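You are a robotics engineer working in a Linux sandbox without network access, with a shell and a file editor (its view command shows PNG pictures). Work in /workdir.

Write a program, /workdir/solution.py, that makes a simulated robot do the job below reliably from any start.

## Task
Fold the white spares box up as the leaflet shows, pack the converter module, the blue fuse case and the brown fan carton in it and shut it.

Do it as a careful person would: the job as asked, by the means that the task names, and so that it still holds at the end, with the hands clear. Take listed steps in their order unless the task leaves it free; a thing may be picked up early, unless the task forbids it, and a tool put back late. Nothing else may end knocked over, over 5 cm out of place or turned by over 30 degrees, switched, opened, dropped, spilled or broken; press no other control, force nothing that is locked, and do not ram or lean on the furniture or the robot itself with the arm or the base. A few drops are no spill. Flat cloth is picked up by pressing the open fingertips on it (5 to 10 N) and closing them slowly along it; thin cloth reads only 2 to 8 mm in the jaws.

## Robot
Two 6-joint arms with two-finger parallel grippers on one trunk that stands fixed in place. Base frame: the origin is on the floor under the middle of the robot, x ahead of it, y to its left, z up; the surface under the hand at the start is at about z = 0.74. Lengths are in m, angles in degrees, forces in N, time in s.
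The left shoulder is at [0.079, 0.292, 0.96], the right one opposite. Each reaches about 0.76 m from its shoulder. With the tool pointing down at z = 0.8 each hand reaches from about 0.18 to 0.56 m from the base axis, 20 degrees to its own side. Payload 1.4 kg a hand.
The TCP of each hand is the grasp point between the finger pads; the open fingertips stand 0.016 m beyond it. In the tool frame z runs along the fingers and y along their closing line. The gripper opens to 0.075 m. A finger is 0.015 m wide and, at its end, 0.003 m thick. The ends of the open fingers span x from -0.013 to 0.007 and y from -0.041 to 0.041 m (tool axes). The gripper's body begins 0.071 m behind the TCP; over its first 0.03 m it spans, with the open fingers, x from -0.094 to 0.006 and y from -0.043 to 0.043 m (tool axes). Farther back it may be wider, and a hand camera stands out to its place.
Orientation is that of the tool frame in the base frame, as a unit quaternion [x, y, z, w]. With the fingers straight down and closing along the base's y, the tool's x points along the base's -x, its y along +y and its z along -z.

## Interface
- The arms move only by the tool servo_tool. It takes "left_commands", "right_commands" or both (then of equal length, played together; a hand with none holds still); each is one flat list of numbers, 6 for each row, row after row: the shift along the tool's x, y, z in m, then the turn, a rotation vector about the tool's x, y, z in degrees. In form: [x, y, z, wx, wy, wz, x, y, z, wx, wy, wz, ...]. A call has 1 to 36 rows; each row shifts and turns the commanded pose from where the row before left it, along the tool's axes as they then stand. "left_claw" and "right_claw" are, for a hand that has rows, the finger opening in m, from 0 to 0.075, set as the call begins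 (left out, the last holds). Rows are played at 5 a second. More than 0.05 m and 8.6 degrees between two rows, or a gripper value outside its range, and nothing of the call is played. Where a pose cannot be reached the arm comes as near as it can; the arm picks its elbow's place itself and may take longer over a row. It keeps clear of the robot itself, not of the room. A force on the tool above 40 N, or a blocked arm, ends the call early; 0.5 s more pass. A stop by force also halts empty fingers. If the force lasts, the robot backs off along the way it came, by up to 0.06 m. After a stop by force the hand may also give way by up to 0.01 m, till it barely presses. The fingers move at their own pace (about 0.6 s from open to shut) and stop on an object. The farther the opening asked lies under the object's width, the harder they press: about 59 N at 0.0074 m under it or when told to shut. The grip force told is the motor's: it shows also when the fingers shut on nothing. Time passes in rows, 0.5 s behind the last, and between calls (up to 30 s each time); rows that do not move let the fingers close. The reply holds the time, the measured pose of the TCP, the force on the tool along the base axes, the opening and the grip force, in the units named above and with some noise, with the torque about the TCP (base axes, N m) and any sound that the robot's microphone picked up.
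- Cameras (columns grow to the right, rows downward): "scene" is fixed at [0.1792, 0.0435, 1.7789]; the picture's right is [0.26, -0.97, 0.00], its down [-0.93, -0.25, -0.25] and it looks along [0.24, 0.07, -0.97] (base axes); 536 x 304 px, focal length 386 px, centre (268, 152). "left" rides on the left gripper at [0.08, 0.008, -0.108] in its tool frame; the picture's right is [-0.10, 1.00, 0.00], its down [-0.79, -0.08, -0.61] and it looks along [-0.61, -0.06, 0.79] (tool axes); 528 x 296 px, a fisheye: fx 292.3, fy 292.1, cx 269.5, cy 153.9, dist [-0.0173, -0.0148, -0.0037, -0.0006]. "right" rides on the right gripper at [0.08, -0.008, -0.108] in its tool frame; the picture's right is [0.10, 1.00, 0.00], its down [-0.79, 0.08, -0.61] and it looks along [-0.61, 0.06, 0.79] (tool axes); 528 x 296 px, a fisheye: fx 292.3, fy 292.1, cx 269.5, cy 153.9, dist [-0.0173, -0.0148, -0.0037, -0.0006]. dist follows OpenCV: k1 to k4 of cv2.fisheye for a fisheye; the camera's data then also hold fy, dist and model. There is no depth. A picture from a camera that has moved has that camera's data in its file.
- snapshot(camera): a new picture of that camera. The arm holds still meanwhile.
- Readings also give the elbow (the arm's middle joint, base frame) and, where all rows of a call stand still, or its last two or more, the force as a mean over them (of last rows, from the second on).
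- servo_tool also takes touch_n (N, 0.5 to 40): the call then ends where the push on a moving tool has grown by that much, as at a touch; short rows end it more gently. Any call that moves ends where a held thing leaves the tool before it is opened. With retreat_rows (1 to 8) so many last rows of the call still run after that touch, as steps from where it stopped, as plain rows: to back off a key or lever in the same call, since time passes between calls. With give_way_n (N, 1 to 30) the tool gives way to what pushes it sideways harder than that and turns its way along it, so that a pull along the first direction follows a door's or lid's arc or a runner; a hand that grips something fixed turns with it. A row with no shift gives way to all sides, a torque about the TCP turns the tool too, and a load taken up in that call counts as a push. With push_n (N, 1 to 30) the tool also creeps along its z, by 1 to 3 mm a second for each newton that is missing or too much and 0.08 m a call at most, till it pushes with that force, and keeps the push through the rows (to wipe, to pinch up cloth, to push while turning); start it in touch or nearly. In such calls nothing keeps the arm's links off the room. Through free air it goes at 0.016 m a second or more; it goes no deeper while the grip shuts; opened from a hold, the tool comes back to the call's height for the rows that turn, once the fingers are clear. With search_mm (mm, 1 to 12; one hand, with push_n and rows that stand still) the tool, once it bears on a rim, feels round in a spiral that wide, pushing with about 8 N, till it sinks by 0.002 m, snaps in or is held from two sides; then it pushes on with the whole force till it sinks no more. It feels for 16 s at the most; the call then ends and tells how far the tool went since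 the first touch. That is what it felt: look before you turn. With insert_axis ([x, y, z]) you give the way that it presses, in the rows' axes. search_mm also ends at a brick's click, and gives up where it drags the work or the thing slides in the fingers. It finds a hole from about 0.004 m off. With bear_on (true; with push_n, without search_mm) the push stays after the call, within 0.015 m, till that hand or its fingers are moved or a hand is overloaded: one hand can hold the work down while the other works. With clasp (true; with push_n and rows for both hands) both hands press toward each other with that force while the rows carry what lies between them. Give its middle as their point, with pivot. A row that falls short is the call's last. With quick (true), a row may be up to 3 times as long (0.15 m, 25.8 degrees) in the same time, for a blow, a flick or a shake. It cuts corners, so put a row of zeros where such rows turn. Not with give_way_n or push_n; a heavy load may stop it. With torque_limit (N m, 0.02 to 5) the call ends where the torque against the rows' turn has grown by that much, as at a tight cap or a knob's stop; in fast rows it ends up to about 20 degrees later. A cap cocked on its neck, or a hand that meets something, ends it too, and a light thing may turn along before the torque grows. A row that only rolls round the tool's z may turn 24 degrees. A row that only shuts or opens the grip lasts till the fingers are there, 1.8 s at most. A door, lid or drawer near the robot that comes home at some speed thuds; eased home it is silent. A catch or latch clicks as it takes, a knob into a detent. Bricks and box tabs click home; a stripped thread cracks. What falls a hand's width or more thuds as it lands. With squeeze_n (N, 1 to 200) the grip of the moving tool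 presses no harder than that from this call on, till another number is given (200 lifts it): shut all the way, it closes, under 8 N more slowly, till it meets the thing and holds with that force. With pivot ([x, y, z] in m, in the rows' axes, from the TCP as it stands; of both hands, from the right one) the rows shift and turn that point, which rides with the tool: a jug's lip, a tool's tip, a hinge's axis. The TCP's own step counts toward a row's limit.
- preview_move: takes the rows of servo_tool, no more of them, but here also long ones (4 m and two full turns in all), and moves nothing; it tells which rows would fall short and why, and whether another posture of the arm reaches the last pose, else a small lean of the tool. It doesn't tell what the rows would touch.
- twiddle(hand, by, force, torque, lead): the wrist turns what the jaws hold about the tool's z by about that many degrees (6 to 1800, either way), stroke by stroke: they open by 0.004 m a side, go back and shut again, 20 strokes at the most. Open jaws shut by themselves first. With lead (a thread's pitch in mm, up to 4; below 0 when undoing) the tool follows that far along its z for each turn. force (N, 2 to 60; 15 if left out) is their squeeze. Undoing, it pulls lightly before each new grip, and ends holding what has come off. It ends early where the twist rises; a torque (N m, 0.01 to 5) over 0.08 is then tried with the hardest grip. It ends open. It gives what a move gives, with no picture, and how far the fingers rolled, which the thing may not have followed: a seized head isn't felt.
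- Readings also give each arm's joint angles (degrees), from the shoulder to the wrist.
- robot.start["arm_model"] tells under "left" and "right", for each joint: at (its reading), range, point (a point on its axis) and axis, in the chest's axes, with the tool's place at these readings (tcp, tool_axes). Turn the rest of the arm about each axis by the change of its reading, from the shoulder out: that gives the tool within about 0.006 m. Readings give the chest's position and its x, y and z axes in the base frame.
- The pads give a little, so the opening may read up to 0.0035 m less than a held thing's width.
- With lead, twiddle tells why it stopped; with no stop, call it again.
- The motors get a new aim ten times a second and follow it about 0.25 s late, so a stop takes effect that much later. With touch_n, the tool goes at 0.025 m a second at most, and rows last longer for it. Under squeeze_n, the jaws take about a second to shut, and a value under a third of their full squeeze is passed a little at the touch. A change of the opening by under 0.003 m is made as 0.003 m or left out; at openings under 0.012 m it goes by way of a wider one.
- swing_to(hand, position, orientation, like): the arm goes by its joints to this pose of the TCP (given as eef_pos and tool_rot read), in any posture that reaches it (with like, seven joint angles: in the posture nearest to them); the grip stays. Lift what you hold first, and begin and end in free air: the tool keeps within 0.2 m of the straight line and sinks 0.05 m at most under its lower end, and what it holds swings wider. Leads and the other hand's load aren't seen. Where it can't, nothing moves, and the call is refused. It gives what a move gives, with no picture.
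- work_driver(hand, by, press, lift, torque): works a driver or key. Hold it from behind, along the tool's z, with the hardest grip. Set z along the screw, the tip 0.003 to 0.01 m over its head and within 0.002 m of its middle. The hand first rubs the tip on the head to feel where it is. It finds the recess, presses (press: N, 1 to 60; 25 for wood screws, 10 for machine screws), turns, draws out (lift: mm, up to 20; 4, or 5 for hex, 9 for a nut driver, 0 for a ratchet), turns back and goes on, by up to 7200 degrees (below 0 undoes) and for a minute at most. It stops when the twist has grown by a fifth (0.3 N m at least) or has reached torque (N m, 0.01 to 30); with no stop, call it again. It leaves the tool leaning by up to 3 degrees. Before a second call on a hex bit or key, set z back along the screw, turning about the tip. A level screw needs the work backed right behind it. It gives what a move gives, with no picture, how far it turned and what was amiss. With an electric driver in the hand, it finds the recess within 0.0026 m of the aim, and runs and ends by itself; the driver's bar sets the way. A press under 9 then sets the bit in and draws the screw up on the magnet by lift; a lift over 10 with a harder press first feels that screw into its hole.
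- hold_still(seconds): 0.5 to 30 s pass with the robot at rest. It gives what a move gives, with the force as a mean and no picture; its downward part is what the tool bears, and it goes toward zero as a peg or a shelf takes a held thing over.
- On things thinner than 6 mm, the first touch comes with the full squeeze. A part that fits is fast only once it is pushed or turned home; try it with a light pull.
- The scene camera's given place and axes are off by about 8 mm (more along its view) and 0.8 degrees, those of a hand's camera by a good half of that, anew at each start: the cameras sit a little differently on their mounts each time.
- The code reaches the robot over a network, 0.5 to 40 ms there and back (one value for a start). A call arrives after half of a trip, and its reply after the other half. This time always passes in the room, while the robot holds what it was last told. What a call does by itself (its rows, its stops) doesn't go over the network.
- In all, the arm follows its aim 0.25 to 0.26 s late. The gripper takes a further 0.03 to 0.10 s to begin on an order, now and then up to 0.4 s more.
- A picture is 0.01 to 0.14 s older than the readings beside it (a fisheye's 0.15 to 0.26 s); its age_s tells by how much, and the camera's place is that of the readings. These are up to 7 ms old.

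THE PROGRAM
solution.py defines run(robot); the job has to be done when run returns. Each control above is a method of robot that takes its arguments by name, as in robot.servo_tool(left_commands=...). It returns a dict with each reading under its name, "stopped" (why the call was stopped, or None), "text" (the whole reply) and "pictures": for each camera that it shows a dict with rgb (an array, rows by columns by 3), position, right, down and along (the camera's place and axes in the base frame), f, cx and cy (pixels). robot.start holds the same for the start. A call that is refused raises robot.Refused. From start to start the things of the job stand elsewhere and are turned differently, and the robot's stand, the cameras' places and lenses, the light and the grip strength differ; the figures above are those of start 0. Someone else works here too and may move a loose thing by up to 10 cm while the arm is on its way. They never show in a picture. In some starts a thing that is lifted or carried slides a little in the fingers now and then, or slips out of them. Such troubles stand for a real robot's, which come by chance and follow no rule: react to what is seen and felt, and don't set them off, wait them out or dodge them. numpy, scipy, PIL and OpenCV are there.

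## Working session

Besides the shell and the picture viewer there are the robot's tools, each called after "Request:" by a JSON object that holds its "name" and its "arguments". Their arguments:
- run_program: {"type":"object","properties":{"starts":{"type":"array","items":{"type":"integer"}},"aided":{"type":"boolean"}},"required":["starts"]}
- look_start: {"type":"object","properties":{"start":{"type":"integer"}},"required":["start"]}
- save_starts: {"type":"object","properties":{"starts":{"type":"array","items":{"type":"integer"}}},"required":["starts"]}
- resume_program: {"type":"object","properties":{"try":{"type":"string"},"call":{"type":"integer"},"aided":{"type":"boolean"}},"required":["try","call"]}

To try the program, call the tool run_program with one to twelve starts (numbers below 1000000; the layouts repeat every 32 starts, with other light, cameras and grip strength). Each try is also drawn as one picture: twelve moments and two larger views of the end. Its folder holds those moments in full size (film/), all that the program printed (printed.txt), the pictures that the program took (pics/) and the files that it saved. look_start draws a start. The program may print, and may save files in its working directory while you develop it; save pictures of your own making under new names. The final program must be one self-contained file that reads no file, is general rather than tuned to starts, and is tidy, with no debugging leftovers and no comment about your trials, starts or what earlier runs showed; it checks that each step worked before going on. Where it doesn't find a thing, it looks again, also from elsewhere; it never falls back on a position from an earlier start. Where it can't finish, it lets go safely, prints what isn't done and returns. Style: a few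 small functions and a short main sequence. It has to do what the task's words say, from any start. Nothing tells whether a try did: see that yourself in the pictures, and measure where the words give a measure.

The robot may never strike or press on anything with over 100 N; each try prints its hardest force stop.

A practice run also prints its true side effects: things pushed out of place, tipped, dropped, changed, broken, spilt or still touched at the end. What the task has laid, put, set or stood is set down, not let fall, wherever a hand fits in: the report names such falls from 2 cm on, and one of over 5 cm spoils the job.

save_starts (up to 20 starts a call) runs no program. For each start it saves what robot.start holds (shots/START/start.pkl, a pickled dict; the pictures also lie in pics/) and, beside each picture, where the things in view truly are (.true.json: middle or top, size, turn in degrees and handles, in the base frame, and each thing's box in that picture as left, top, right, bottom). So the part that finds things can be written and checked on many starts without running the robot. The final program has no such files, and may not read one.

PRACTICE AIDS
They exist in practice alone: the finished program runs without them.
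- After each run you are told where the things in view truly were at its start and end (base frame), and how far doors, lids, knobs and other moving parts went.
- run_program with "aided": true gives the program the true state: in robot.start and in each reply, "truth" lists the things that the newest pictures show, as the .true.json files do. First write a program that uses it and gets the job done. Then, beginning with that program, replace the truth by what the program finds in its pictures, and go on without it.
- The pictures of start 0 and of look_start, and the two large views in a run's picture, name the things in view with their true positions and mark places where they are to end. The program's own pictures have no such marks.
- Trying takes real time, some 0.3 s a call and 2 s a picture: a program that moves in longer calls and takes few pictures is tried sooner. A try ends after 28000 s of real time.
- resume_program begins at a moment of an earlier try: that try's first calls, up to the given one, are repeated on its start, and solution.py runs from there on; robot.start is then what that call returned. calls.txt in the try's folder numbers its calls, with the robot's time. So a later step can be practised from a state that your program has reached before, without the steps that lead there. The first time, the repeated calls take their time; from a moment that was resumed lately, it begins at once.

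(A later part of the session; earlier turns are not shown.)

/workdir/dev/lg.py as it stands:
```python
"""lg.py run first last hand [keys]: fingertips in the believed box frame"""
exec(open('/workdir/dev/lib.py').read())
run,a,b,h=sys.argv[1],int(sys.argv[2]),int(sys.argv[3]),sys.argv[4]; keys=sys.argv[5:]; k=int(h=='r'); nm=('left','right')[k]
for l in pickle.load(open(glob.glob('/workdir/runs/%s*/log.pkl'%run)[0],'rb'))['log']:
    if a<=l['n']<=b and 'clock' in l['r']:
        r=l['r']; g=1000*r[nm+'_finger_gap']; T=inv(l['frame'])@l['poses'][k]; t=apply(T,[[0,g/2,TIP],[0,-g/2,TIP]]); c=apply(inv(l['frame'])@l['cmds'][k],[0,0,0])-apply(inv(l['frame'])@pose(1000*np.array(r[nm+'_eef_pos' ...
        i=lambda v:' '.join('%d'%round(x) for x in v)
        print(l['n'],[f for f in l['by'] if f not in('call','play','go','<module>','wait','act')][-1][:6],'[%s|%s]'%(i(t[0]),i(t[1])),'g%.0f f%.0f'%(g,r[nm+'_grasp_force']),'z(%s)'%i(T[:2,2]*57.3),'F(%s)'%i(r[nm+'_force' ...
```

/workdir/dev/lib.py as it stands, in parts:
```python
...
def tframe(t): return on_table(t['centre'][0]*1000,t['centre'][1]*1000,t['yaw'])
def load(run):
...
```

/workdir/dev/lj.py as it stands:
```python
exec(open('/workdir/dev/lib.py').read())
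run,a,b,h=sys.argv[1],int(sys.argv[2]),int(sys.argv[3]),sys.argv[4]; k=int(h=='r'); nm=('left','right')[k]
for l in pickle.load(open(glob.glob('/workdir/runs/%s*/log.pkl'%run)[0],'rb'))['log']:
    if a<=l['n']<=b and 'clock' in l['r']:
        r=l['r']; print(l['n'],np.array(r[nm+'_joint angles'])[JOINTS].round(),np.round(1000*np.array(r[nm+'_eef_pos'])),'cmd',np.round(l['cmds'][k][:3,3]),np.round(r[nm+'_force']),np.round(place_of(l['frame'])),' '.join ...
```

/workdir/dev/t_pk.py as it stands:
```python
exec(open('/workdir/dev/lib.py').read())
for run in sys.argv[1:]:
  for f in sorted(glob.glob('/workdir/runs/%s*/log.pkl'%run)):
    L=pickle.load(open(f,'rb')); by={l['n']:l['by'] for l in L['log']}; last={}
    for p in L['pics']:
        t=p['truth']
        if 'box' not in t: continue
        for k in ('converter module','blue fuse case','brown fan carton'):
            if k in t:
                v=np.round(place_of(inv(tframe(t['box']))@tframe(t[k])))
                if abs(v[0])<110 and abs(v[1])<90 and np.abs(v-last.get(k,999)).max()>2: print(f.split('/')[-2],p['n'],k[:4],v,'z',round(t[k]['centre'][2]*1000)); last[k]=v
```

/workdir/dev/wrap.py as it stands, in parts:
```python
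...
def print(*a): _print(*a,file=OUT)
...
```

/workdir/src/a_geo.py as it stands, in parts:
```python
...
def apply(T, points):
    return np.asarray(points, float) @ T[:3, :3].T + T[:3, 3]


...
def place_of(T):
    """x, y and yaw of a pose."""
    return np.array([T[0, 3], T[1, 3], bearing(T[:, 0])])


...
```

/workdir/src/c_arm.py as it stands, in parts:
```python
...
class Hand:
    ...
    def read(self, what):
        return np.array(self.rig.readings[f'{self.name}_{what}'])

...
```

```bash
cd /workdir; for s in 28 12 0; do echo == $s; grep -n "" runs/099_start$s/out.txt | awk '/crease_lid/{f=1} f' | cut -c1-200 | cut -d: -f2-; done
```

```text
== 28
## 1016 crease_lid t=2099 real 1578 wL 93 ebL 83 iw 91 wt 89 efL 90 fw 90 sL 89 fl 90 efR 90 wR 90 ebR 81 sR 89
1037 r see [(208, 0.92)] [409  43  -3] e[-9 -4 -2 -1] bw 25/25
## 1037 raise_lid t=2163 real 1627 wL 93 ebL 85 iw 90 wt 90 efL 90 lid 16 bw 25 fw 90 sL 89 fl 58 efR 90 wR 90 ebR 83 sR 89
## 1103 pack_parts t=2270 real 1710 wL 93 ebL 85 iw 90 wt 90 efL 90 lid 16 bw 25 fw 90 sL 89 fl 58 efR 90 wR 90 ebR 83 sR 89
converter [448.  75.  -2.]/[457.  82.  -3.] blue [442.  15.  -3.]/[452.  21. 177.] brown [359.  50.  -4.]/[367.  56. 178.]
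1108 r MISS [(47, 0.81), (48, 0.86), (0, 0.0)] [417  36  -2] e[  0 -11   4   1] 
1113 r MISS [(39, 0.76), (42, 0.75), (0, 0.0)] [406  42  -3] e[-11  -6  -1   0] 
## 1137 swing_lid_over t=2325 real 1752 wL 93 ebL 90 iw 90 wt 90 efL 90 lid 62 bw 90 fw 90 sL 89 fl 62 efR 90 wR 90 ebR 90 sR 89
## 1183 tuck_flap t=2363 real 1786 wL 92 ebL 89 iw 90 wt 90 efL 90 lid 92 bw 88 fw 90 sL 89 fl 88 efR 90 wR 90 ebR 89 sR 89
## 1186 press_lid t=2397 real 1811 wL 92 ebL 92 iw 90 wt 90 efL 90 lid 92 bw 90 fw 90 sL 89 fl 88 efR 90 wR 90 ebR 92 sR 89
## 1191 lid_is_shut=True t=2408 real 1818 wL 92 ebL 90 iw 90 wt 90 efL 90 lid 93 bw 88 fw 90 sL 90 fl 87 efR 90 wR 90 ebR 90 sR 90
## 1191 shut_lid t=2408 real 1818 wL 92 ebL 90 iw 90 wt 90 efL 90 lid 93 bw 88 fw 90 sL 90 fl 87 efR 90 wR 90 ebR 90 sR 90
== 12
## 1053 crease_lid t=2183 real 1623 efL 90 sL 89 fl 89 wt 79 fw 90 iw 100 ebL 83 wR 91 wL 92 ebR 83 sR 89 efR 90
1077 r see [(187, 0.93)] [417  32   0] e[-13   4   0   0] wt 90/79 iw 90/100 bw 28/34
## 1077 raise_lid t=2250 real 1675 efL 90 sL 89 fl 65 wt 79 fw 90 iw 100 ebL 84 wR 91 wL 92 bw 34 ebR 84 sR 89 efR 90
## 1145 pack_parts t=2356 real 1760 efL 90 sL 89 fl 66 wt 79 fw 90 iw 100 ebL 84 wR 91 wL 92 bw 34 ebR 84 sR 89 efR 90
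converter [460.  66.   1.]/[470.  61. 180.] blue [455.   7.  -0.]/[465.   4.   0.] brown [367.  37.  -3.]/[378.  34. -90.]
## 1175 swing_lid_over t=2399 real 1791 efL 90 sL 89 fl 72 wt 79 fw 90 iw 100 lid 58 ebL 90 wR 91 wL 92 bw 90 ebR 90 sR 89 efR 90
## 1218 tuck_flap t=2435 real 1822 efL 90 sL 89 fl 89 wt 79 fw 90 iw 100 lid 90 ebL 90 wR 91 wL 92 bw 88 ebR 90 sR 89 efR 90
## 1221 press_lid t=2469 real 1846 efL 90 sL 89 fl 88 wt 79 fw 90 iw 100 lid 92 ebL 93 wR 91 wL 91 bw 90 ebR 93 sR 89 efR 90
## 1226 lid_is_shut=True t=2479 real 1852 efL 90 sL 90 fl 87 wt 79 fw 90 iw 100 lid 92 ebL 90 wR 91 wL 91 bw 88 ebR 90 sR 90 efR 90
## 1226 shut_lid t=2479 real 1852 efL 90 sL 90 fl 87 wt 79 fw 90 iw 100 lid 92 ebL 90 wR 91 wL 91 bw 88 ebR 90 sR 90 efR 90
== 0
## 942 crease_lid t=1988 real 1514 wL 91 iw 91 fl 90 wt 88 ebL 82 efL 90 fw 90 efR 90 wR 92 sL 89 ebR 83 sR 89
963 r see [(146, 0.88)] [416  23  -4] e[-16  -3  -1  -1] bw 25/27
## 963 raise_lid t=2053 real 1565 wL 91 iw 91 fl 64 wt 88 lid 9 ebL 84 efL 90 fw 90 bw 27 efR 90 wR 92 sL 89 ebR 85 sR 89
976 STOP stopped in row 1 (right hand): the force on the tool passed its limit at 40 N (the readings are from after the stop) ['settle:651', 'go:638', 'play:633']
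977 STOP stopped in row 3 (right hand): the force on the tool passed its limit at 40 N (the readings are from after the stop) ['settle:651', 'go:638', 'play:633']
978 STOP stopped in row 2 (right hand): the force on the tool passed its limit at 40 N (the readings are from after the stop) ['settle:651', 'go:638', 'play:633']
981 STOP stopped in row 1 (right hand): the force on the tool passed its limit at 40 N (the readings are from after the stop) ['settle:651', 'go:638', 'play:633']
984 STOP stopped in row 1 (right hand): the force on the tool passed its limit at 40 N (the readings are from after the stop) ['settle:651', 'go:638', 'play:633']
986 STOP stopped in row 4 (right hand): the force on the tool passed its limit at 40 N (the readings are from after the stop) ['put_in:1540', 'go:638', 'play:633']
## 1160 pack_parts t=2320 real 1775 wL 91 iw 91 fl 64 wt 88 lid 10 ebL 84 efL 90 fw 90 bw 29 efR 90 wR 92 sL 89 ebR 84 sR 90
converter [465.  43.  -6.]/[482.  49. 173.] blue [457. -13.  -7.]/[475.  -9. 173.] brown [379.  22.  -6.]/[397.  28.  85.]
1167 r MISS [(24, 0.6), (30, 0.7), (0, 0.0)] [443  20  -6] e[-5 -1  0  0] 
1172 r MISS [(35, 0.69), (31, 0.62), (0, 0.0)] [429  17  -7] e[-18  -6   0  -1] 
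## 1200 swing_lid_over t=2381 real 1819 wL 100 iw 92 fl 65 wt 87 lid 90 ebL 171 efL 90 fw 90 bw 69 efR 90 wR 103 sL 89 ebR 170 sR 90
## 1236 tuck_flap t=2411 real 1843 wL 113 iw 92 fl 78 wt 87 lid 107 ebL 172 efL 90 fw 90 bw 64 efR 90 wR 102 sL 89 ebR 172 sR 89
## 1239 press_lid t=2444 real 1867 wL 128 iw 92 fl 78 wt 87 lid 108 ebL 172 efL 90 fw 89 bw 67 efR 90 wR 128 sL 89 ebR 172 sR 89
1246 r MISS [(151, 0.74), (151, 0.74), (151, 0.74)] [432  10  -7] e[-15  -8   1   0] bw 90/36 lid 90/66 fl 90/79 ebL 82/104
1248 r MISS [(96, 0.76), (96, 0.76), (96, 0.76)] [432  10  -7] e[-15  -8   1   0] lid 90/66 fl 90/79 ebR 85/104
1250 r MISS [(178, 0.83), (179, 0.84), (178, 0.83), (240, 0.75)] [432  10  -7] e[-15  -8   1   0] lid 52/66 ebL 82/104
1252 r MISS [(98, 0.68), (99, 0.68), (95, 0.66), (110, 0.63)] [432  10  -7] e[-15  -8   1   0] bw 60/36 lid 52/66 ebL 82/104
1254 r MISS [(119, 0.86), (119, 0.86), (119, 0.86)] [432  10  -7] e[-15  -8   1   0] lid 52/66 ebL 82/104
1256 r MISS [(182, 0.82), (181, 0.82), (182, 0.82), (242, 0.74)] [432  10  -7] e[-15  -8   1   0] lid 52/66 ebL 82/104
TROUBLE the box is not to be seen
```

```bash
cd /workdir; python3 dev/lg.py 099_start6 1228 1288 r bw lid fl | cut -c1-120
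```

```text
1228 follow [7 -91 35|7 -91 35] g0 f46 z(20 38) F(-1 -2 1) lag5 bw90 lid54 fl71 
1229 follow [7 -91 35|7 -91 35] g0 f46 z(20 38) F(0 -2 1) lag5 bw90 lid55 fl71 
1230 swing_ [7 -91 35|7 -91 35] g0 f46 z(20 38) F(0 -2 2) lag5 bw90 lid55 fl71 
1231 swing_ [5 -152 107|5 -152 107] g0 f46 z(19 18) F(-3 0 -1) lag4 bw90 lid52 fl71 
1232 tuck_f [5 -73 176|5 -148 176] g75 f0 z(20 0) F(0 0 -1) lag2 bw90 lid52 fl71 
1233 settle [7 -17 168|7 -92 167] g75 f0 z(20 0) F(-4 -3 -2) lag3 bw90 lid52 fl71 
1234 settle [7 -18 167|7 -93 167] g75 f0 z(20 0) F(1 2 0) lag3 bw90 lid52 fl71 
1235 settle [6 -19 166|6 -94 166] g75 f0 z(19 0) F(4 2 0) lag2 bw90 lid52 fl71 
1236 settle [5 -20 164|5 -95 165] g75 f0 z(19 0) F(1 0 1) lag1 bw90 lid52 fl71 
1237 settle [5 -20 166|5 -95 167] g75 f0 z(19 0) F(4 4 0) lag2 bw90 lid52 fl71 
1238 follow [7 -20 157|7 -95 157] g75 f0 z(20 0) F(4 3 1) lag1 bw90 lid52 fl71 
1239 follow [6 -21 146|6 -96 146] g75 f0 z(20 0) F(0 1 1) lag3 bw90 lid52 fl71 
1240 follow [5 -20 136|5 -95 136] g75 f0 z(20 0) F(1 0 0) lag5 bw90 lid52 fl71 
1241 follow [6 -20 124|6 -95 124] g75 f0 z(20 0) F(-4 -4 1) lag6 bw90 lid52 fl71 
1242 follow [6 -20 121|7 -95 121] g75 f0 z(20 0) F(-1 0 3) lag12 bw90 lid54 fl71 
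1243 follow [6 -19 112|7 -94 111] g75 f0 z(20 0) F(-1 -1 2) lag14 bw89 lid58 fl74 
1244 follow [6 -19 97|6 -94 97] g75 f0 z(20 0) F(0 0 2) lag10 bw90 lid65 fl75 
1245 follow [6 -19 97|6 -94 97] g75 f0 z(20 0) F(-1 0 1) lag8 bw90 lid65 fl75 
1246 follow [6 -19 97|6 -94 98] g75 f0 z(20 0) F(0 0 1) lag7 bw90 lid65 fl75 
1247 follow [7 -20 97|7 -95 98] g75 f0 z(20 0) F(0 1 0) lag5 bw90 lid65 fl75 
1248 follow [6 -21 98|6 -92 98] g71 f0 z(20 0) F(0 0 1) lag4 bw90 lid65 fl77 
1249 follow [6 -22 99|6 -89 99] g67 f0 z(19 0) F(-1 -1 1) lag3 bw90 lid65 fl81 
1250 follow [6 -22 101|5 -86 101] g64 f0 z(19 0) F(-3 -2 0) lag4 bw90 lid64 fl83 
1251 follow [6 -22 102|6 -82 102] g60 f0 z(19 0) F(-1 -1 2) lag7 bw90 lid64 fl88 
1252 follow [5 -22 101|5 -82 101] g60 f0 z(19 0) F(-1 -1 2) lag9 bw89 lid65 fl88 
1253 follow [6 -21 99|6 -81 99] g60 f0 z(19 0) F(0 -1 1) lag8 bw88 lid68 fl88 
1254 follow [6 -21 98|6 -81 98] g60 f0 z(19 0) F(0 0 2) lag8 bw88 lid68 fl88 
1255 follow [6 -21 97|6 -78 97] g57 f1 z(20 0) F(0 0 1) lag8 bw87 lid70 fl94 
1256 follow [6 -20 97|6 -73 96] g53 f1 z(20 1) F(2 2 2) lag6 bw85 lid72 fl102 
1257 follow [7 -20 98|6 -71 96] g50 f1 z(20 2) F(1 1 1) lag6 bw85 lid72 fl110 
1258 follow [7 -21 98|7 -71 96] g50 f1 z(20 1) F(-1 -1 0) lag6 bw85 lid72 fl110 
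1259 follow [6 -20 99|6 -70 97] g50 f1 z(20 2) F(0 1 1) lag5 bw85 lid72 fl108 
1260 follow [7 -19 101|7 -66 99] g47 f2 z(20 3) F(1 1 1) lag5 bw85 lid71 fl113 
1261 follow [6 -19 101|6 -63 99] g44 f5 z(20 3) F(-1 -2 2) lag6 bw85 lid71 fl117 
1262 follow [7 -18 104|7 -59 102] g41 f3 z(20 4) F(-2 -2 0) lag9 bw85 lid70 fl119 
1263 follow [7 -18 104|7 -59 101] g41 f3 z(20 4) F(0 0 3) lag12 bw85 lid70 fl119 
1264 follow [7 -18 103|7 -59 101] g41 f4 z(20 3) F(-1 -2 3) lag15 bw85 lid70 fl118 
1265 follow [8 -18 102|8 -59 99] g41 f4 z(20 3) F(0 -1 4) lag16 bw85 lid70 fl118 
1266 follow [7 -19 97|7 -60 93] g41 f6 z(20 5) F(-1 -1 4) lag18 bw85 lid73 fl117 
1267 follow [7 -21 91|7 -62 85] g42 f7 z(20 8) F(3 -1 5) lag19 bw86 lid76 fl116 
1268 follow [7 -22 87|7 -64 81] g42 f10 z(20 8) F(-3 -4 6) lag22 bw86 lid77 fl115 
1269 follow [7 -22 86|7 -64 79] g42 f10 z(20 8) F(-3 -4 7) lag29 bw86 lid78 fl115 
1270 follow [7 -23 84|7 -65 78] g42 f12 z(20 8) F(-3 -5 9) lag32 bw86 lid79 fl114 
1271 follow [7 -23 82|7 -65 76] g43 f13 z(20 8) F(-2 -4 9) lag35 bw86 lid79 fl113 
1272 follow [8 -23 80|8 -65 74] g43 f15 z(20 8) F(-2 -6 9) lag37 bw86 lid80 fl112 
1273 follow [8 -23 78|8 -66 72] g43 f16 z(20 8) F(-2 -6 9) lag36 bw87 lid82 fl111 
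1274 follow [8 -19 78|8 -63 75] g44 f23 z(20 4) F(-3 -6 10) lag44 bw87 lid85 fl109 
1275 follow [8 -13 79|8 -57 78] g44 f24 z(20 2) F(-4 -7 15) lag59 bw87 lid90 fl108 
1276 follow [8 -14 74|9 -59 73] g44 f27 z(20 1) F(-4 -6 16) lag64 bw88 lid92 fl106 
1277 follow [9 -15 74|9 -59 73] g44 f26 z(20 1) F(-3 -5 15) lag67 bw88 lid92 fl106 
1278 follow [9 -15 74|9 -59 73] g44 f26 z(20 1) F(-4 -5 16) lag71 bw88 lid92 fl106 
1279 follow [9 -15 74|9 -59 74] g44 f27 z(21 0) F(-4 -5 17) lag76 bw88 lid92 fl106 
1280 press_ [11 -14 69|11 -68 72] g54 f0 z(21 -3) F(-4 -4 18) lag97 bw87 lid93 fl103 
1281 press_ [10 -9 72|10 -64 75] g54 f0 z(20 -3) F(-2 -4 13) lag68 bw87 lid93 fl103 
1282 press_ [10 -9 72|10 -63 74] g54 f1 z(20 -3) F(-1 -3 12) lag68 bw87 lid93 fl103 
1283 shut_l [10 -9 72|10 -63 74] g54 f1 z(20 -3) F(-1 -2 12) lag68 lid93 fl103 
1284 lift [12 -10 185|12 -64 187] g54 f0 z(20 -3) F(2 2 1) lag3 bw63 lid56 fl83 
1285 travel [12 -9 185|12 -63 187] g54 f0 z(20 -3) F(-1 0 0) lag3 bw63 lid57 fl83 
1286 travel [-130 -92 125|-77 -145 124] g75 f0 z(16 17) F(0 0 2) lag5 bw52 lid57 fl83 
1288 travel [-203 -25 149|-184 -98 147] g75 f0 z(22 7) F(0 0 0) lag6 bw52 lid57 fl83 
```

```bash
cd /workdir; cat dev/lib.py; python3 - <<'E'
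import pickle
L=pickle.load(open('runs/099_start6/log.pkl','rb'))['log']
last=None
for l in L:
    if 1195<=l['n']<=1295 and l['box']!=last:
        last=l['box']; print(l['n'],{k:v for k,v in last.items() if k not in('name','box')}) if l['n']<1200 else print(l['n'],last.get('centre'),last.get('yaw'),last.get('tilt'))
E
```

```text
import glob,pickle,time,json,sys,os
SRC=os.environ.get('SRC','/workdir/src')
exec(compile(''.join(open(f).read() for f in sorted(glob.glob(SRC+'/[a-z]*_*.py'))),'ALL','exec'))
np.set_printoptions(precision=1,suppress=True,linewidth=220)
KEY=dict(zip('fw wt iw bw lid fl sR efR ebR wR sL efL ebL wL'.split(),NAMES[1:])); ABB={v:k for k,v in KEY.items()}
SHORT={'white spares box left side':'sL','white spares box right side':'sR','white spares box left front ear':'efL','white spares box right front ear':'efR',
'white spares box left back ear':'ebL','white spares box right back ear':'ebR','white spares box front wall':'fw','white spares box wall top':'wt','white spares box inner wall':'iw',
'white spares box back wall':'bw','white spares box lid':'lid','white spares box left lid wing':'wL','white spares box right lid wing':'wR','white spares box lid flap':'fl','white spares box':'box'}
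def draw(p,frame,angles,tag=''):
    im=p.data['rgb'][:,:,::-1].copy(); im[p.free==0]+=np.uint8([40,0,0])*(im[p.free==0]<200); e=Edges(p,frame,angles); f,seen,n,br=e.find(p,frame,angles,2.5)
    for u,k in zip(p.project(e.points(frame,angles)),f): cv2.circle(im,(int(u[0]*16),int(u[1]*16)),16,(255,0,0) if k else (0,0,255),-1,cv2.LINE_AA,4)
    cv2.putText(im,tag,(4,14),0,.5,(0,255,0),1); return im
def sheet(ims,c=3,f='/workdir/v/m.png',size=(528,296)):
    ims=[cv2.resize(i,size) if size else i for i in ims]
    while len(ims)%c: ims.append(ims[0]*0)
    cv2.imwrite(f,np.vstack([np.hstack(ims[i:i+c]) for i in range(0,len(ims),c)]))
def shot_truth(i):
    T={}
    for f in glob.glob('/workdir/shots/%d/pics/*.true.json'%i):
        d=json.load(open(f)); d=d if isinstance(d,list) else d.get('things',d)
        for t in d: T[SHORT.get(t['name'],t['name'])]=t
    return T
def tframe(t): return on_table(t['centre'][0]*1000,t['centre'][1]*1000,t['yaw'])
def load(run):
    L=pickle.load(open(glob.glob('/workdir/runs/%s*/log.pkl'%run)[0],'rb'))
    for p in L['pics']:
        p['data']['rgb']=cv2.imdecode(p['data']['rgb'],1); p['pic']=Picture(p['data'],p['camera'],p.get('white'))
        if p['pose'] is not None:
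            gap=1000*[l for l in L['log'] if l['n']<=p['n'] and 'clock' in l['r']][-1]['r'][p['cam']+'_finger_gap'] if 'gap' not in p else p['gap']
            for side in(1,-1): p['pic'].cover(apply(p['pose'],(FINGER+[0,gap/2,0])*[1,side,1]))
            p['pic'].cover(apply(p['pose'],PALM))
    return L
1195 {'centre': [0.43, 0.052, 0.741], 'size': [0.203, 0.163, 0.003], 'yaw': -1.0, 'tilt': 0, 'foot_top_z': [0.74, 0.743]}
1211 [0.43, 0.047, 0.741] -1.0 0
1225 [0.43, 0.046, 0.741] -1.0 0
1226 [0.431, 0.045, 0.741] -1.0 0
1228 [0.43, 0.043, 0.741] -1.0 0
1231 [0.427, 0.036, 0.741] -1.0 0
1232 [0.427, 0.036, 0.741] 0.0 0
1249 [0.427, 0.035, 0.741] 0.0 0
1250 [0.427, 0.036, 0.741] 0.0 0
1251 [0.427, 0.035, 0.741] 0.0 0
1255 [0.427, 0.036, 0.741] 0.0 0
1260 [0.428, 0.039, 0.741] 0.0 0
1262 [0.429, 0.042, 0.741] 0.0 0
1265 [0.429, 0.043, 0.741] 0.0 0
1266 [0.429, 0.044, 0.741] 0.0 0
1267 [0.429, 0.045, 0.741] 0.0 0
1268 [0.429, 0.046, 0.741] 0.0 0
1270 [0.43, 0.046, 0.741] 0.0 0
1272 [0.43, 0.047, 0.741] 0.0 0
1273 [0.43, 0.047, 0.742] 0.0 0
1274 [0.431, 0.047, 0.747] 0.0 4
1275 [0.431, 0.049, 0.756] 0.0 11
1276 [0.431, 0.049, 0.756] 0.0 10
1277 [0.431, 0.049, 0.756] 0.0 11
1279 [0.432, 0.049, 0.757] 0.0 11
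1280 [0.433, 0.045, 0.756] 1.0 10
1281 [0.434, 0.045, 0.757] 1.0 11
1282 [0.434, 0.046, 0.756] 0.0 11
1284 [0.426, 0.008, 0.741] 1.0 0
```

```bash
cd /workdir; python3 dev/lg.py 099_start6 1206 1288 l bw lid fl | cut -c1-120 | awk 'NR<28 || NR%5==0'
```

```text
1206 travel [10 340 125|10 287 178] g75 f0 z(24 -37) F(0 0 1) lag3 lid5 fl65 
1207 swing_ [10 340 125|10 287 178] g75 f0 z(24 -37) F(0 1 0) lag3 lid5 fl65 
1208 settle [10 340 125|10 287 178] g75 f0 z(24 -37) F(0 0 0) lag3 lid5 fl65 
1209 settle [10 340 125|10 287 178] g75 f0 z(24 -37) F(0 0 0) lag3 lid5 fl65 
1210 swing_ [10 340 125|10 287 178] g75 f0 z(24 -37) F(0 -1 1) lag3 lid5 fl65 
1211 settle [11 284 68|11 232 121] g75 f0 z(24 -37) F(2 2 0) lag4 lid6 fl71 
1212 settle [7 284 67|8 231 121] g75 f0 z(24 -37) F(1 0 -1) lag4 lid6 fl71 
1213 settle [6 283 67|6 230 120] g75 f0 z(24 -37) F(1 1 0) lag5 lid6 fl71 
1214 settle [6 283 67|6 230 120] g75 f0 z(24 -37) F(1 1 0) lag6 lid6 fl71 
1215 settle [7 284 69|6 231 122] g75 f0 z(24 -37) F(0 0 0) lag5 lid6 fl71 
1216 follow [7 268 70|7 215 123] g75 f0 z(24 -37) F(1 2 0) lag4 lid7 fl71 
1217 follow [7 251 68|7 198 121] g75 f0 z(24 -37) F(0 1 1) lag3 lid8 fl71 
1218 follow [7 234 65|8 181 119] g75 f0 z(24 -37) F(1 1 -1) lag5 lid9 fl71 
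1219 follow [6 216 65|6 163 119] g75 f0 z(24 -37) F(1 1 -1) lag3 bw49 lid9 fl71 
1220 follow [7 200 64|7 147 117] g75 f0 z(24 -37) F(1 1 -1) lag4 bw52 lid10 fl71 
1221 follow [8 184 65|8 131 118] g75 f0 z(24 -37) F(0 2 0) lag5 bw58 lid10 fl71 
1222 follow [8 167 65|8 114 118] g75 f0 z(24 -37) F(2 1 1) lag6 bw66 lid10 fl71 
1223 follow [8 149 64|8 96 117] g75 f0 z(24 -37) F(2 2 1) lag7 bw74 lid12 
1224 follow [8 131 62|7 78 115] g75 f0 z(24 -37) F(1 2 0) lag8 bw83 lid12 
1225 follow [6 114 54|7 61 107] g75 f0 z(24 -37) F(0 2 2) lag8 bw90 lid17 
1226 follow [8 97 45|8 44 98] g75 f0 z(24 -37) F(0 4 3) lag11 bw90 lid38 fl71 
1227 follow [8 92 41|9 39 93] g75 f0 z(24 -36) F(1 4 3) lag14 bw90 lid48 fl71 
1228 follow [7 85 38|8 32 91] g75 f0 z(24 -37) F(-1 3 2) lag15 bw90 lid54 fl71 
1229 follow [8 83 38|7 30 91] g75 f0 z(24 -37) F(1 3 1) lag16 bw90 lid55 fl71 
1230 swing_ [7 83 38|7 30 91] g75 f0 z(24 -37) F(1 3 1) lag15 bw90 lid55 fl71 
1231 swing_ [6 78 39|4 25 93] g75 f0 z(24 -38) F(1 1 2) lag12 bw90 lid52 fl71 
1232 tuck_f [6 78 39|4 25 93] g75 f0 z(24 -38) F(1 2 2) lag12 bw90 lid52 fl71 
1235 settle [6 77 39|4 25 93] g75 f0 z(24 -38) F(1 2 2) lag12 bw90 lid52 fl71 
1240 follow [5 77 39|4 25 93] g75 f0 z(24 -38) F(0 1 2) lag12 bw90 lid52 fl71 
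1245 follow [4 76 39|3 23 93] g75 f0 z(23 -38) F(0 1 0) lag10 bw90 lid65 fl75 
1250 follow [4 75 39|2 23 92] g75 f0 z(23 -38) F(0 1 0) lag10 bw90 lid64 fl83 
1255 follow [3 75 38|2 23 92] g75 f0 z(23 -38) F(1 0 1) lag9 bw87 lid70 fl94 
1260 follow [3 75 38|2 23 92] g75 f0 z(23 -38) F(0 0 1) lag9 bw85 lid71 fl113 
1265 follow [3 75 38|1 23 92] g75 f0 z(23 -38) F(0 -1 1) lag9 bw85 lid70 fl118 
1270 follow [3 75 38|2 23 91] g75 f0 z(23 -38) F(1 1 0) lag9 bw86 lid79 fl114 
1275 follow [3 80 36|3 28 89] g75 f0 z(23 -37) F(0 3 2) lag11 bw87 lid90 fl108 
1280 press_ [2 77 36|1 24 90] g75 f0 z(23 -38) F(0 1 1) lag8 bw87 lid93 fl103 
1285 travel [-180 424 253|-132 366 252] g75 f0 z(0 0) F(0 1 0) lag6 bw63 lid57 fl83 
```

```bash
cd /workdir; cat > dev/lb.py <<'E'
"""lb.py run first last hand [keys]: fingertips in the TRUE box frame (corrected by the first line's error), compact"""
exec(open('/workdir/dev/lib.py').read())
run,a,b,h=sys.argv[1],int(sys.argv[2]),int(sys.argv[3]),sys.argv[4]; keys=sys.argv[5:]; k=int(h=='r'); nm=('left','right')[k]; last=None
for l in pickle.load(open(glob.glob('/workdir/runs/%s*/log.pkl'%run)[0],'rb'))['log']:
    if a<=l['n']<=b and 'clock' in l['r']:
        r=l['r']; g=1000*r[nm+'_finger_gap']; T=inv(l['frame'])@l['poses'][k]; t=apply(T,[[0,g/2,TIP],[0,-g/2,TIP]])
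        i=lambda v:' '.join('%d'%round(x) for x in v); B=inv(l['frame'])@tframe(l['box'])
        s='[%s|%s] F(%s) box(%s)%s '%(i(t[0][1:]),i(t[1][1:]),i(r[nm+'_force'][1:]),i(place_of(B)),' T%d'%l['box']['tilt'] if l['box'].get('tilt') else '')+' '.join('%s%.0f'%(x,l['ang'][x]) for x in keys if x in l['ang'])
        key=(np.round(t[:,1:]/3).tolist(),[round(l['ang'].get(x,0)/2) for x in keys])
        if key!=last: print(l['n'],s)
        last=key
E
python3 dev/lb.py 099_start0 1173 1202 l bw lid ebL ebR wL wR fl;  python3 dev/lb.py 099_start28 1118 1138 l bw lid ebL wL; python3 dev/lb.py 099_start12 1155 1176 l bw lid ebL wL
```

```text
1173 [351 123|298 176] F(0 1) box(18 6 1) lid10 wL91 wR92 fl64
1177 [351 123|298 176] F(1 1) box(18 6 1) lid10 ebR84 wR92 fl64
1178 [303 68|250 121] F(4 1) box(20 2 0) lid13 wL91 wR92 fl67
1180 [300 69|247 122] F(7 3) box(20 2 0) lid14 wL91 wR92 fl67
1181 [298 69|245 121] F(4 4) box(21 0 0) lid14 wL91 wR92 fl67
1182 [297 67|244 120] F(4 4) box(21 -1 1) lid14 wL91 wR92 fl67
1183 [287 70|234 123] F(10 5) box(23 -7 1) lid23 wL91 wR92 fl67
1184 [256 74|205 129] F(8 9) box(23 -8 1) lid59 wL91 wR92 fl67
1185 [227 83|178 140] F(6 12) box(23 -8 1) lid70 wL91 wR92 fl67
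1186 [214 40|160 92] F(0 -1) box(21 -3 1) bw20 lid48 wL91 wR92 fl67
1187 [215 29|158 78] F(1 0) box(21 -2 2) bw22 lid43 ebL84 wL91 wR92 fl67
1188 [199 45|144 96] F(2 0) box(24 -1 0) bw33 lid43 ebL84 wL91 wR92 fl67
1189 [177 56|123 108] F(1 -2) box(25 0 -1) bw41 lid48 ebL86 wL91 wR92 fl67
1190 [159 61|106 114] F(1 -1) box(26 0 -1) bw45 lid56 ebL86 ebR86 wL91 wR92
1191 [139 61|87 115] F(2 2) box(26 0 -1) bw50 lid63 ebL86 ebR87 wL91 wR92
1192 [129 59|77 112] F(4 4) box(29 -3 -3) bw51 lid66 ebL90 ebR90 wL91 wR92
1193 [119 59|67 112] F(9 7) box(38 -10 -8) bw52 lid66 ebL93 ebR93 wL91 wR92
1194 [91 54|40 108] F(3 6) box(37 -10 -7) bw67 lid65 ebL160 ebR158 wL98 wR100
1195 [80 19|28 72] F(2 4) box(13 -3 1) bw76 lid90 ebL172 ebR172 wL103 fl64
1196 [83 20|31 73] F(0 1) box(13 -3 1) bw76 lid90 ebL172 ebR172 wL103 fl64
1197 [89 20|37 73] F(-1 1) box(13 -3 1) bw73 lid91 ebL172 ebR172 wL102 fl64
1198 [96 24|43 76] F(0 1) box(16 -1 1) bw70 lid90 ebL172 ebR170 wL100 fl64
1199 [97 25|44 77] F(0 1) box(16 -1 1) bw69 lid90 ebL171 ebR170 wL100 fl65
1200 [97 25|44 77] F(1 0) box(16 -1 1) bw69 lid90 ebL171 ebR170 wL100 wR103 fl65
1202 [98 25|44 77] F(0 0) box(16 -1 1) bw69 lid90 ebL171 ebR170 wL100 wR103 fl65
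1118 [342 123|289 176] F(1 1) box(11 7 0) lid16 wL93
1119 [285 66|232 119] F(1 -1) box(12 6 0) lid20 wL93
1120 [268 65|216 119] F(2 -1) box(12 6 0) lid21 wL93
1121 [251 65|199 118] F(1 0) box(12 6 0) lid23 wL93
1122 [234 63|182 116] F(0 1) box(12 6 0) bw35 lid24 wL93
1123 [218 63|165 117] F(2 0) box(12 6 0) bw38 lid26 wL93
1124 [202 63|149 116] F(1 0) box(12 6 0) bw43 lid28 wL93
1125 [185 62|133 116] F(2 0) box(12 6 0) bw49 lid30 wL93
1126 [168 63|115 116] F(2 2) box(12 6 0) bw57 lid33 ebL87 wL93
1127 [152 62|99 115] F(2 -1) box(12 6 0) bw64 lid34 ebL88 wL93
1128 [131 61|79 115] F(0 2) box(12 6 0) bw75 lid34 ebL88 wL93
1129 [111 55|59 109] F(1 1) box(12 6 0) bw86 lid35 ebL89 wL93
1130 [94 46|42 100] F(2 3) box(12 6 0) bw90 lid46 ebL90
1131 [89 41|37 94] F(3 2) box(12 6 0) bw90 lid54 ebL90
1132 [86 35|33 89] F(3 3) box(12 6 0) bw90 lid61 ebL90
1133 [86 35|33 88] F(3 2) box(12 6 0) bw90 lid61 ebL90
1134 [85 35|33 88] F(2 1) box(12 6 0) bw90 lid62 ebL90
1137 [85 35|32 88] F(1 2) box(12 5 0) bw90 lid62 ebL90 wL93
1155 [344 121|291 173] F(0 -1) box(12 -1 0) lid-0 wL92
1156 [292 68|238 120] F(1 1) box(12 -3 0) lid0 wL92
1157 [287 65|234 118] F(1 1) box(12 -3 0) lid0 wL92
1158 [269 59|217 112] F(1 -1) box(12 -3 0) lid1 wL92
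1159 [254 63|202 116] F(2 0) box(12 -3 0) lid2 wL92
1160 [237 62|185 115] F(2 -1) box(12 -3 0) lid2 wL92
1161 [222 61|169 114] F(1 0) box(12 -3 0) bw54 lid3 wL92
1162 [202 58|149 111] F(2 0) box(12 -3 0) bw58 lid3 wL92
1163 [189 60|135 112] F(0 0) box(12 -3 0) bw62 lid4 wL92
1164 [171 60|118 113] F(2 1) box(12 -3 0) bw70 lid4 wL92
1165 [154 60|101 113] F(1 0) box(12 -3 0) bw78 lid4 ebL89 wL92
1166 [135 59|82 111] F(1 2) box(12 -3 0) bw88 lid5 ebL89 wL92
1167 [121 50|68 102] F(4 2) box(12 -4 0) bw90 lid15 ebL90 wL92
1168 [102 39|48 91] F(4 2) box(13 -5 -1) bw90 lid41 ebL90
1169 [96 34|42 87] F(4 1) box(13 -5 -1) bw90 lid51 ebL90
1170 [84 34|31 87] F(3 2) box(13 -5 0) bw90 lid58 ebL90
1175 [83 34|31 88] F(0 1) box(12 -5 0) bw90 lid58 ebL90 wL92
```

```bash
cd /workdir; python3 dev/lb.py 099_start28 1138 1188 r bw lid fl; python3 dev/lb.py 099_start12 1176 1223 r bw lid fl
```

```text
1138 [-75 177|-149 177] F(-3 -1) box(12 5 0) bw90 lid62 fl62
1139 [-20 168|-95 168] F(-3 -1) box(12 5 0) bw90 lid62 fl62
1140 [-19 159|-94 159] F(2 1) box(12 5 1) bw90 lid62 fl62
1141 [-21 145|-95 145] F(1 0) box(12 5 1) bw90 lid62 fl62
1142 [-21 133|-95 133] F(0 0) box(12 4 1) bw90 lid62 fl62
1143 [-20 121|-94 122] F(1 0) box(12 4 1) bw90 lid62 fl62
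1144 [-20 114|-95 114] F(3 1) box(12 4 1) bw90 lid62 fl62
1145 [-20 109|-95 109] F(0 0) box(12 4 1) bw90 lid62 fl62
1146 [-19 104|-93 104] F(2 2) box(12 4 1) bw90 lid64 fl62
1147 [-19 101|-93 100] F(-1 1) box(12 5 1) bw90 lid65 fl62
1149 [-20 101|-94 100] F(0 2) box(12 5 1) bw90 lid65 fl62
1150 [-20 100|-91 100] F(-1 1) box(12 4 1) bw90 lid66 fl62
1152 [-22 99|-85 99] F(-2 0) box(11 4 1) bw90 lid67 fl62
1153 [-22 98|-82 98] F(-2 0) box(11 4 1) bw90 lid68 fl65
1155 [-21 97|-78 97] F(1 1) box(11 4 1) bw89 lid70 fl71
1156 [-22 96|-75 96] F(-2 1) box(11 4 1) bw88 lid70 fl76
1157 [-22 98|-71 96] F(1 1) box(11 4 1) bw86 lid73 fl82
1158 [-20 98|-70 97] F(-1 1) box(11 4 1) bw86 lid73 fl82
1160 [-22 99|-69 98] F(0 1) box(11 4 1) bw86 lid73 fl85
1161 [-23 100|-67 98] F(-1 1) box(11 4 1) bw86 lid73 fl89
1162 [-24 100|-64 99] F(-1 1) box(11 4 1) bw85 lid73 fl96
1164 [-24 100|-64 98] F(-2 3) box(12 4 1) bw86 lid73 fl96
1166 [-25 94|-65 91] F(-2 2) box(12 5 1) bw86 lid76 fl97
1167 [-26 86|-66 82] F(-4 3) box(13 6 1) bw86 lid79 fl97
1169 [-24 87|-64 82] F(-3 2) box(13 6 1) bw86 lid79 fl104
1170 [-24 87|-64 82] F(-4 2) box(13 6 1) bw86 lid79 fl106
1171 [-23 88|-63 82] F(-4 0) box(13 6 1) bw86 lid79 fl108
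1172 [-23 86|-63 81] F(-4 2) box(13 6 1) bw86 lid79 fl109
1173 [-23 82|-63 76] F(-4 2) box(12 7 1) bw86 lid81 fl109
1175 [-23 80|-63 74] F(-8 4) box(12 7 1) bw87 lid81 fl109
1177 [-23 79|-63 73] F(-6 4) box(13 8 1) bw87 lid82 fl108
1178 [-22 77|-63 74] F(-9 5) box(14 9 1) bw87 lid83 fl105
1179 [-25 63|-65 64] F(-5 0) box(14 9 1) bw87 lid90 fl89
1180 [-10 61|-50 60] F(-2 1) box(14 9 1) bw88 lid92 fl88
1181 [-16 61|-56 61] F(2 1) box(14 9 1) bw88 lid92 fl88
1182 [-22 60|-62 61] F(1 1) box(14 9 2) bw88 lid92 fl88
1183 [-27 61|-67 63] F(4 0) box(14 9 2) bw88 lid92 fl88
1184 [-28 57|-81 62] F(0 2) box(14 8 2) bw88 lid92 fl88
1185 [-28 51|-82 58] F(-1 9) box(14 8 2) bw90 lid92 fl88
1186 [-29 51|-82 58] F(-1 9) box(13 8 2) bw90 lid92 fl88
1187 [-29 51|-82 58] F(0 8) box(13 8 2) lid93 fl88
1188 [-32 154|-85 162] F(0 -2) box(13 8 2) bw88 lid93 fl87
1176 [-75 178|-150 177] F(-2 -1) box(12 -5 0) bw90 lid58 fl72
1177 [-18 168|-93 167] F(1 1) box(12 -5 0) bw90 lid58 fl72
1179 [-17 159|-92 158] F(1 2) box(12 -5 0) bw90 lid58 fl72
1180 [-20 145|-95 145] F(-2 0) box(12 -5 0) bw90 lid58 fl72
1181 [-19 135|-94 135] F(1 1) box(12 -5 0) bw90 lid58 fl72
1182 [-21 122|-96 122] F(1 1) box(12 -5 0) bw90 lid58 fl72
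1183 [-19 117|-94 117] F(3 2) box(12 -5 0) bw90 lid59 fl72
1184 [-19 111|-94 111] F(1 2) box(12 -5 0) bw90 lid62 fl72
1185 [-20 103|-95 102] F(1 2) box(12 -5 0) bw90 lid66 fl72
1186 [-20 99|-95 99] F(-1 1) box(12 -5 0) bw90 lid68 fl72
1188 [-21 99|-92 99] F(-1 0) box(12 -6 0) bw90 lid68 fl72
1189 [-21 99|-89 99] F(-2 1) box(12 -6 0) bw90 lid68 fl72
1190 [-22 99|-86 100] F(-1 1) box(12 -6 0) bw90 lid68 fl72
1191 [-21 99|-81 100] F(-1 0) box(12 -7 0) bw90 lid68 fl72
1192 [-22 98|-79 98] F(1 1) box(12 -7 0) bw90 lid69 fl72
1193 [-22 97|-75 97] F(-2 0) box(12 -7 0) bw88 lid71 fl76
1194 [-22 97|-72 96] F(1 0) box(12 -7 0) bw87 lid73 fl81
1195 [-22 98|-72 96] F(0 0) box(12 -7 0) bw87 lid73 fl81
1196 [-21 100|-71 98] F(-2 0) box(12 -6 0) bw86 lid73 fl81
1197 [-21 100|-68 99] F(-1 0) box(12 -6 0) bw86 lid73 fl85
1198 [-21 101|-64 99] F(1 1) box(13 -4 0) bw86 lid73 fl93
1199 [-21 101|-62 99] F(-2 1) box(13 -4 0) bw86 lid73 fl99
1200 [-20 102|-61 99] F(-2 2) box(13 -3 0) bw86 lid73 fl98
1203 [-22 91|-62 88] F(2 2) box(13 -1 0) bw86 lid78 fl98
1204 [-23 87|-63 82] F(-2 1) box(13 -1 0) bw86 lid80 fl97
1207 [-23 89|-63 83] F(-2 1) box(13 -1 0) bw86 lid80 fl97
1209 [-23 88|-63 83] F(-1 1) box(13 -1 0) bw86 lid80 fl97
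1210 [-23 83|-63 78] F(-3 2) box(13 0 0) bw87 lid81 fl98
1211 [-24 81|-64 75] F(-2 3) box(13 0 0) bw87 lid82 fl98
1212 [-24 79|-64 73] F(-3 3) box(13 0 0) bw87 lid84 fl97
1213 [-25 70|-65 67] F(-4 2) box(13 0 0) bw87 lid88 fl91
1214 [-23 64|-63 65] F(-3 2) box(13 0 0) bw88 lid90 fl89
1215 [-21 63|-61 64] F(-3 0) box(13 0 0) bw88 lid90 fl89
1216 [-22 64|-62 65] F(-1 2) box(13 0 0) bw88 lid90 fl89
1217 [-22 64|-62 64] F(0 0) box(13 0 0) bw88 lid90 fl89
1218 [-23 64|-63 65] F(1 0) box(13 0 0) bw88 lid90 fl89
1219 [-28 55|-82 60] F(2 2) box(11 -3 -1) bw91 lid92 fl88
1220 [-29 53|-83 61] F(2 9) box(11 -3 -1) bw90 lid92 fl88
1221 [-28 52|-81 60] F(-1 10) box(11 -3 -1) bw90 lid92 fl88
1222 [-28 52|-81 60] F(0 9) box(11 -3 -1) lid92 fl88
1223 [-29 159|-82 167] F(-2 -2) box(11 -3 -1) bw88 lid92 fl87
```

```bash
cd /workdir; cat dev/dry.py; python3 dev/lj.py 099_start0 972 990 r | cut -c1-150; python3 dev/t_pk.py 099 2>&1 | cut -c1-200
```

```text
exec(open('/workdir/dev/mock.py').read())
N=[0]; w=open('/workdir/dev/wrap.py').read(); exec(w[w.index('_slide=slide_box'):w.index('def hook')])
for i,e,f in eval(sys.argv[1]):
    t=time.time(); m,rig=mock(i,e,f); print('==',i)
    m.result=lambda n,a: 85 if 'ear' in n else a if n in('front','back','lid') else 8 if n=='inner' else 55 if a<50 else 95 if 'wing' in n else 83
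    try:
        for what,step in STEPS[1:]:
            step(rig); m.w=44 if step is raise_lid else None
    except Trouble as x: print('TROUBLE',x)
    print(m.n,m.r['clock'],time.time()-t)
972 [ 23.  63.  51.  49.  84. -23.] [553. -95. 794.] cmd [556. -93. 802.] [ 4.  1. -1.] [416.  23.  -4.] 
973 [ 43.  68.  28.  68. 101.  49.] [465.  79. 853.] cmd [465.  79. 853.] [ 2.  2. -1.] [416.  23.  -4.] 
975 [ 43.  74.  25.  71. 101.  49.] [453.  66. 808.] cmd [472.  81. 845.] [-21. -20.  -5.] [424.  27.  -4.] 
976 [ 43.  76.  26.  72. 101.  49.] [446.  58. 788.] cmd [474.  81. 851.] [ 2.  4. -1.] [424.  27.  -4.] 
977 [ 43.  74.  29.  70. 101.  49.] [446.  57. 785.] cmd [468.  75. 848.] [-4. -3. -2.] [424.  27.  -4.] 
978 [ 42.  72.  29.  70. 101.  49.] [453.  60. 811.] cmd [457.  64. 837.] [ 4.  2. -1.] [424.  27.  -4.] 
979 [ 42.  72.  28.  71. 101.  49.] [450.  59. 807.] cmd [442.  53. 815.] [-15. -14.  -6.] [424.  27.  -4.] 
980 [ 42.  76.  28.  70. 101.  49.] [445.  53. 775.] cmd [444.  55. 764.] [-10.  -9.   4.] [424.  27.  -4.] 
981 [ 43.  75.  30.  69. 101.  49.] [444.  55. 775.] cmd [463.  74. 772.] [2. 2. 1.] [424.  27.  -4.] 
982 [ 43.  75.  29.  62. 101.  49.] [470.  78. 781.] cmd [478.  87. 776.] [-18. -19.   5.] [424.  27.  -4.] 
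983 [ 43.  77.  29.  63. 101.  49.] [462.  71. 765.] cmd [477.  86. 777.] [-8. -7.  3.] [424.  27.  -4.] 
984 [ 43.  76.  30.  62. 101.  49.] [462.  72. 768.] cmd [481.  90. 789.] [ 2.  3. -2.] [424.  27.  -4.] 
985 [ 43.  77.  27.  58. 101.  49.] [483.  91. 779.] cmd [478.  87. 765.] [-1. -1.  2.] [424.  27.  -4.] 
986 [ 42.  76.  29.  56. 100.  48.] [487.  94. 779.] cmd [489.  98. 774.] [ 4.  3. -1.] [424.  27.  -4.] 
987 [ 42.  66.  27.  65. 100.  48.] [481.  87. 873.] cmd [482.  90. 868.] [-6. -6. -2.] [424.  27.  -4.] 
988 [42. 40. 76. 44. 91.  4.] [416.  22. 870.] cmd [411.  16. 854.] [-0.  1.  1.] [424.  27.  -4.] 
989 [42. 42. 75. 45. 91.  4.] [413.  20. 858.] cmd [411.  16. 854.] [0. 0. 0.] [424.  27.  -4.] 
990 [42. 42. 75. 45. 91.  4.] [412.  20. 858.] cmd [411.  16. 854.] [1. 1. 1.] [424.  27.  -4.] 
099_start0 974 conv [  31.   31. -180.] z 827
099_start0 991 conv [ 47.  45. 178.] z 752
099_start0 1006 conv [  27.   36. -179.] z 826
099_start0 1018 conv [ 44.  33. 178.] z 752
099_start0 1030 conv [ 31.  34. 179.] z 829
099_start0 1041 conv [ 27.  34. 180.] z 752
099_start0 1053 conv [ 30.  35. 180.] z 831
099_start0 1062 conv [ 31.  31. 179.] z 752
099_start0 1074 blue [ 33. -26. 179.] z 827
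099_start0 1100 blue [ 36. -24. 179.] z 833
099_start0 1110 blue [ 30. -27. 179.] z 752
099_start0 1149 brow [-49.  -1.  91.] z 826
099_start0 1159 brow [-51.   2.  91.] z 752
099_start0 1244 conv [ 31.  21. 167.] z 752
099_start0 1244 blue [ 29. -30. 174.] z 752
099_start0 1244 brow [-46.  -2.  93.] z 752
099_start12 1089 conv [ 39.  32. 180.] z 827
099_start12 1110 blue [ 34. -28.  -1.] z 831
099_start12 1121 blue [ 35. -24.   0.] z 752
099_start12 1133 brow [-46.   4. -92.] z 825
099_start12 1144 brow [-52.   6. -90.] z 752
099_start12 1226 conv [  39.   35. -180.] z 752
099_start28 1051 conv [38. 35.  0.] z 817
099_start28 1073 blue [  35.  -24. -180.] z 826
099_start28 1093 brow [ -50.    1. -180.] z 823
099_start28 1102 brow [ -51.    6. -179.] z 752
099_start6 1136 conv [  46.   30. -179.] z 818
099_start6 1151 conv [  45.   35. -180.] z 752
099_start6 1163 blue [  33.  -27. -180.] z 824
099_start6 1173 blue [  35.  -24. -180.] z 752
099_start6 1185 brow [-46.   3.  89.] z 823
099_start6 1194 brow [-52.   4.  91.] z 752
099_start6 1287 conv [ 47.  59. 180.] z 752
099_start6 1287 blue [ 39.  12. 180.] z 752
099_start6 1287 brow [-51.  37.  91.] z 752
099_start6 1379 conv [ 53.  30. 177.] z 752
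099_start6 1379 blue [ 41. -17. 177.] z 752
099_start6 1379 brow [-53.  18.  86.] z 752
```

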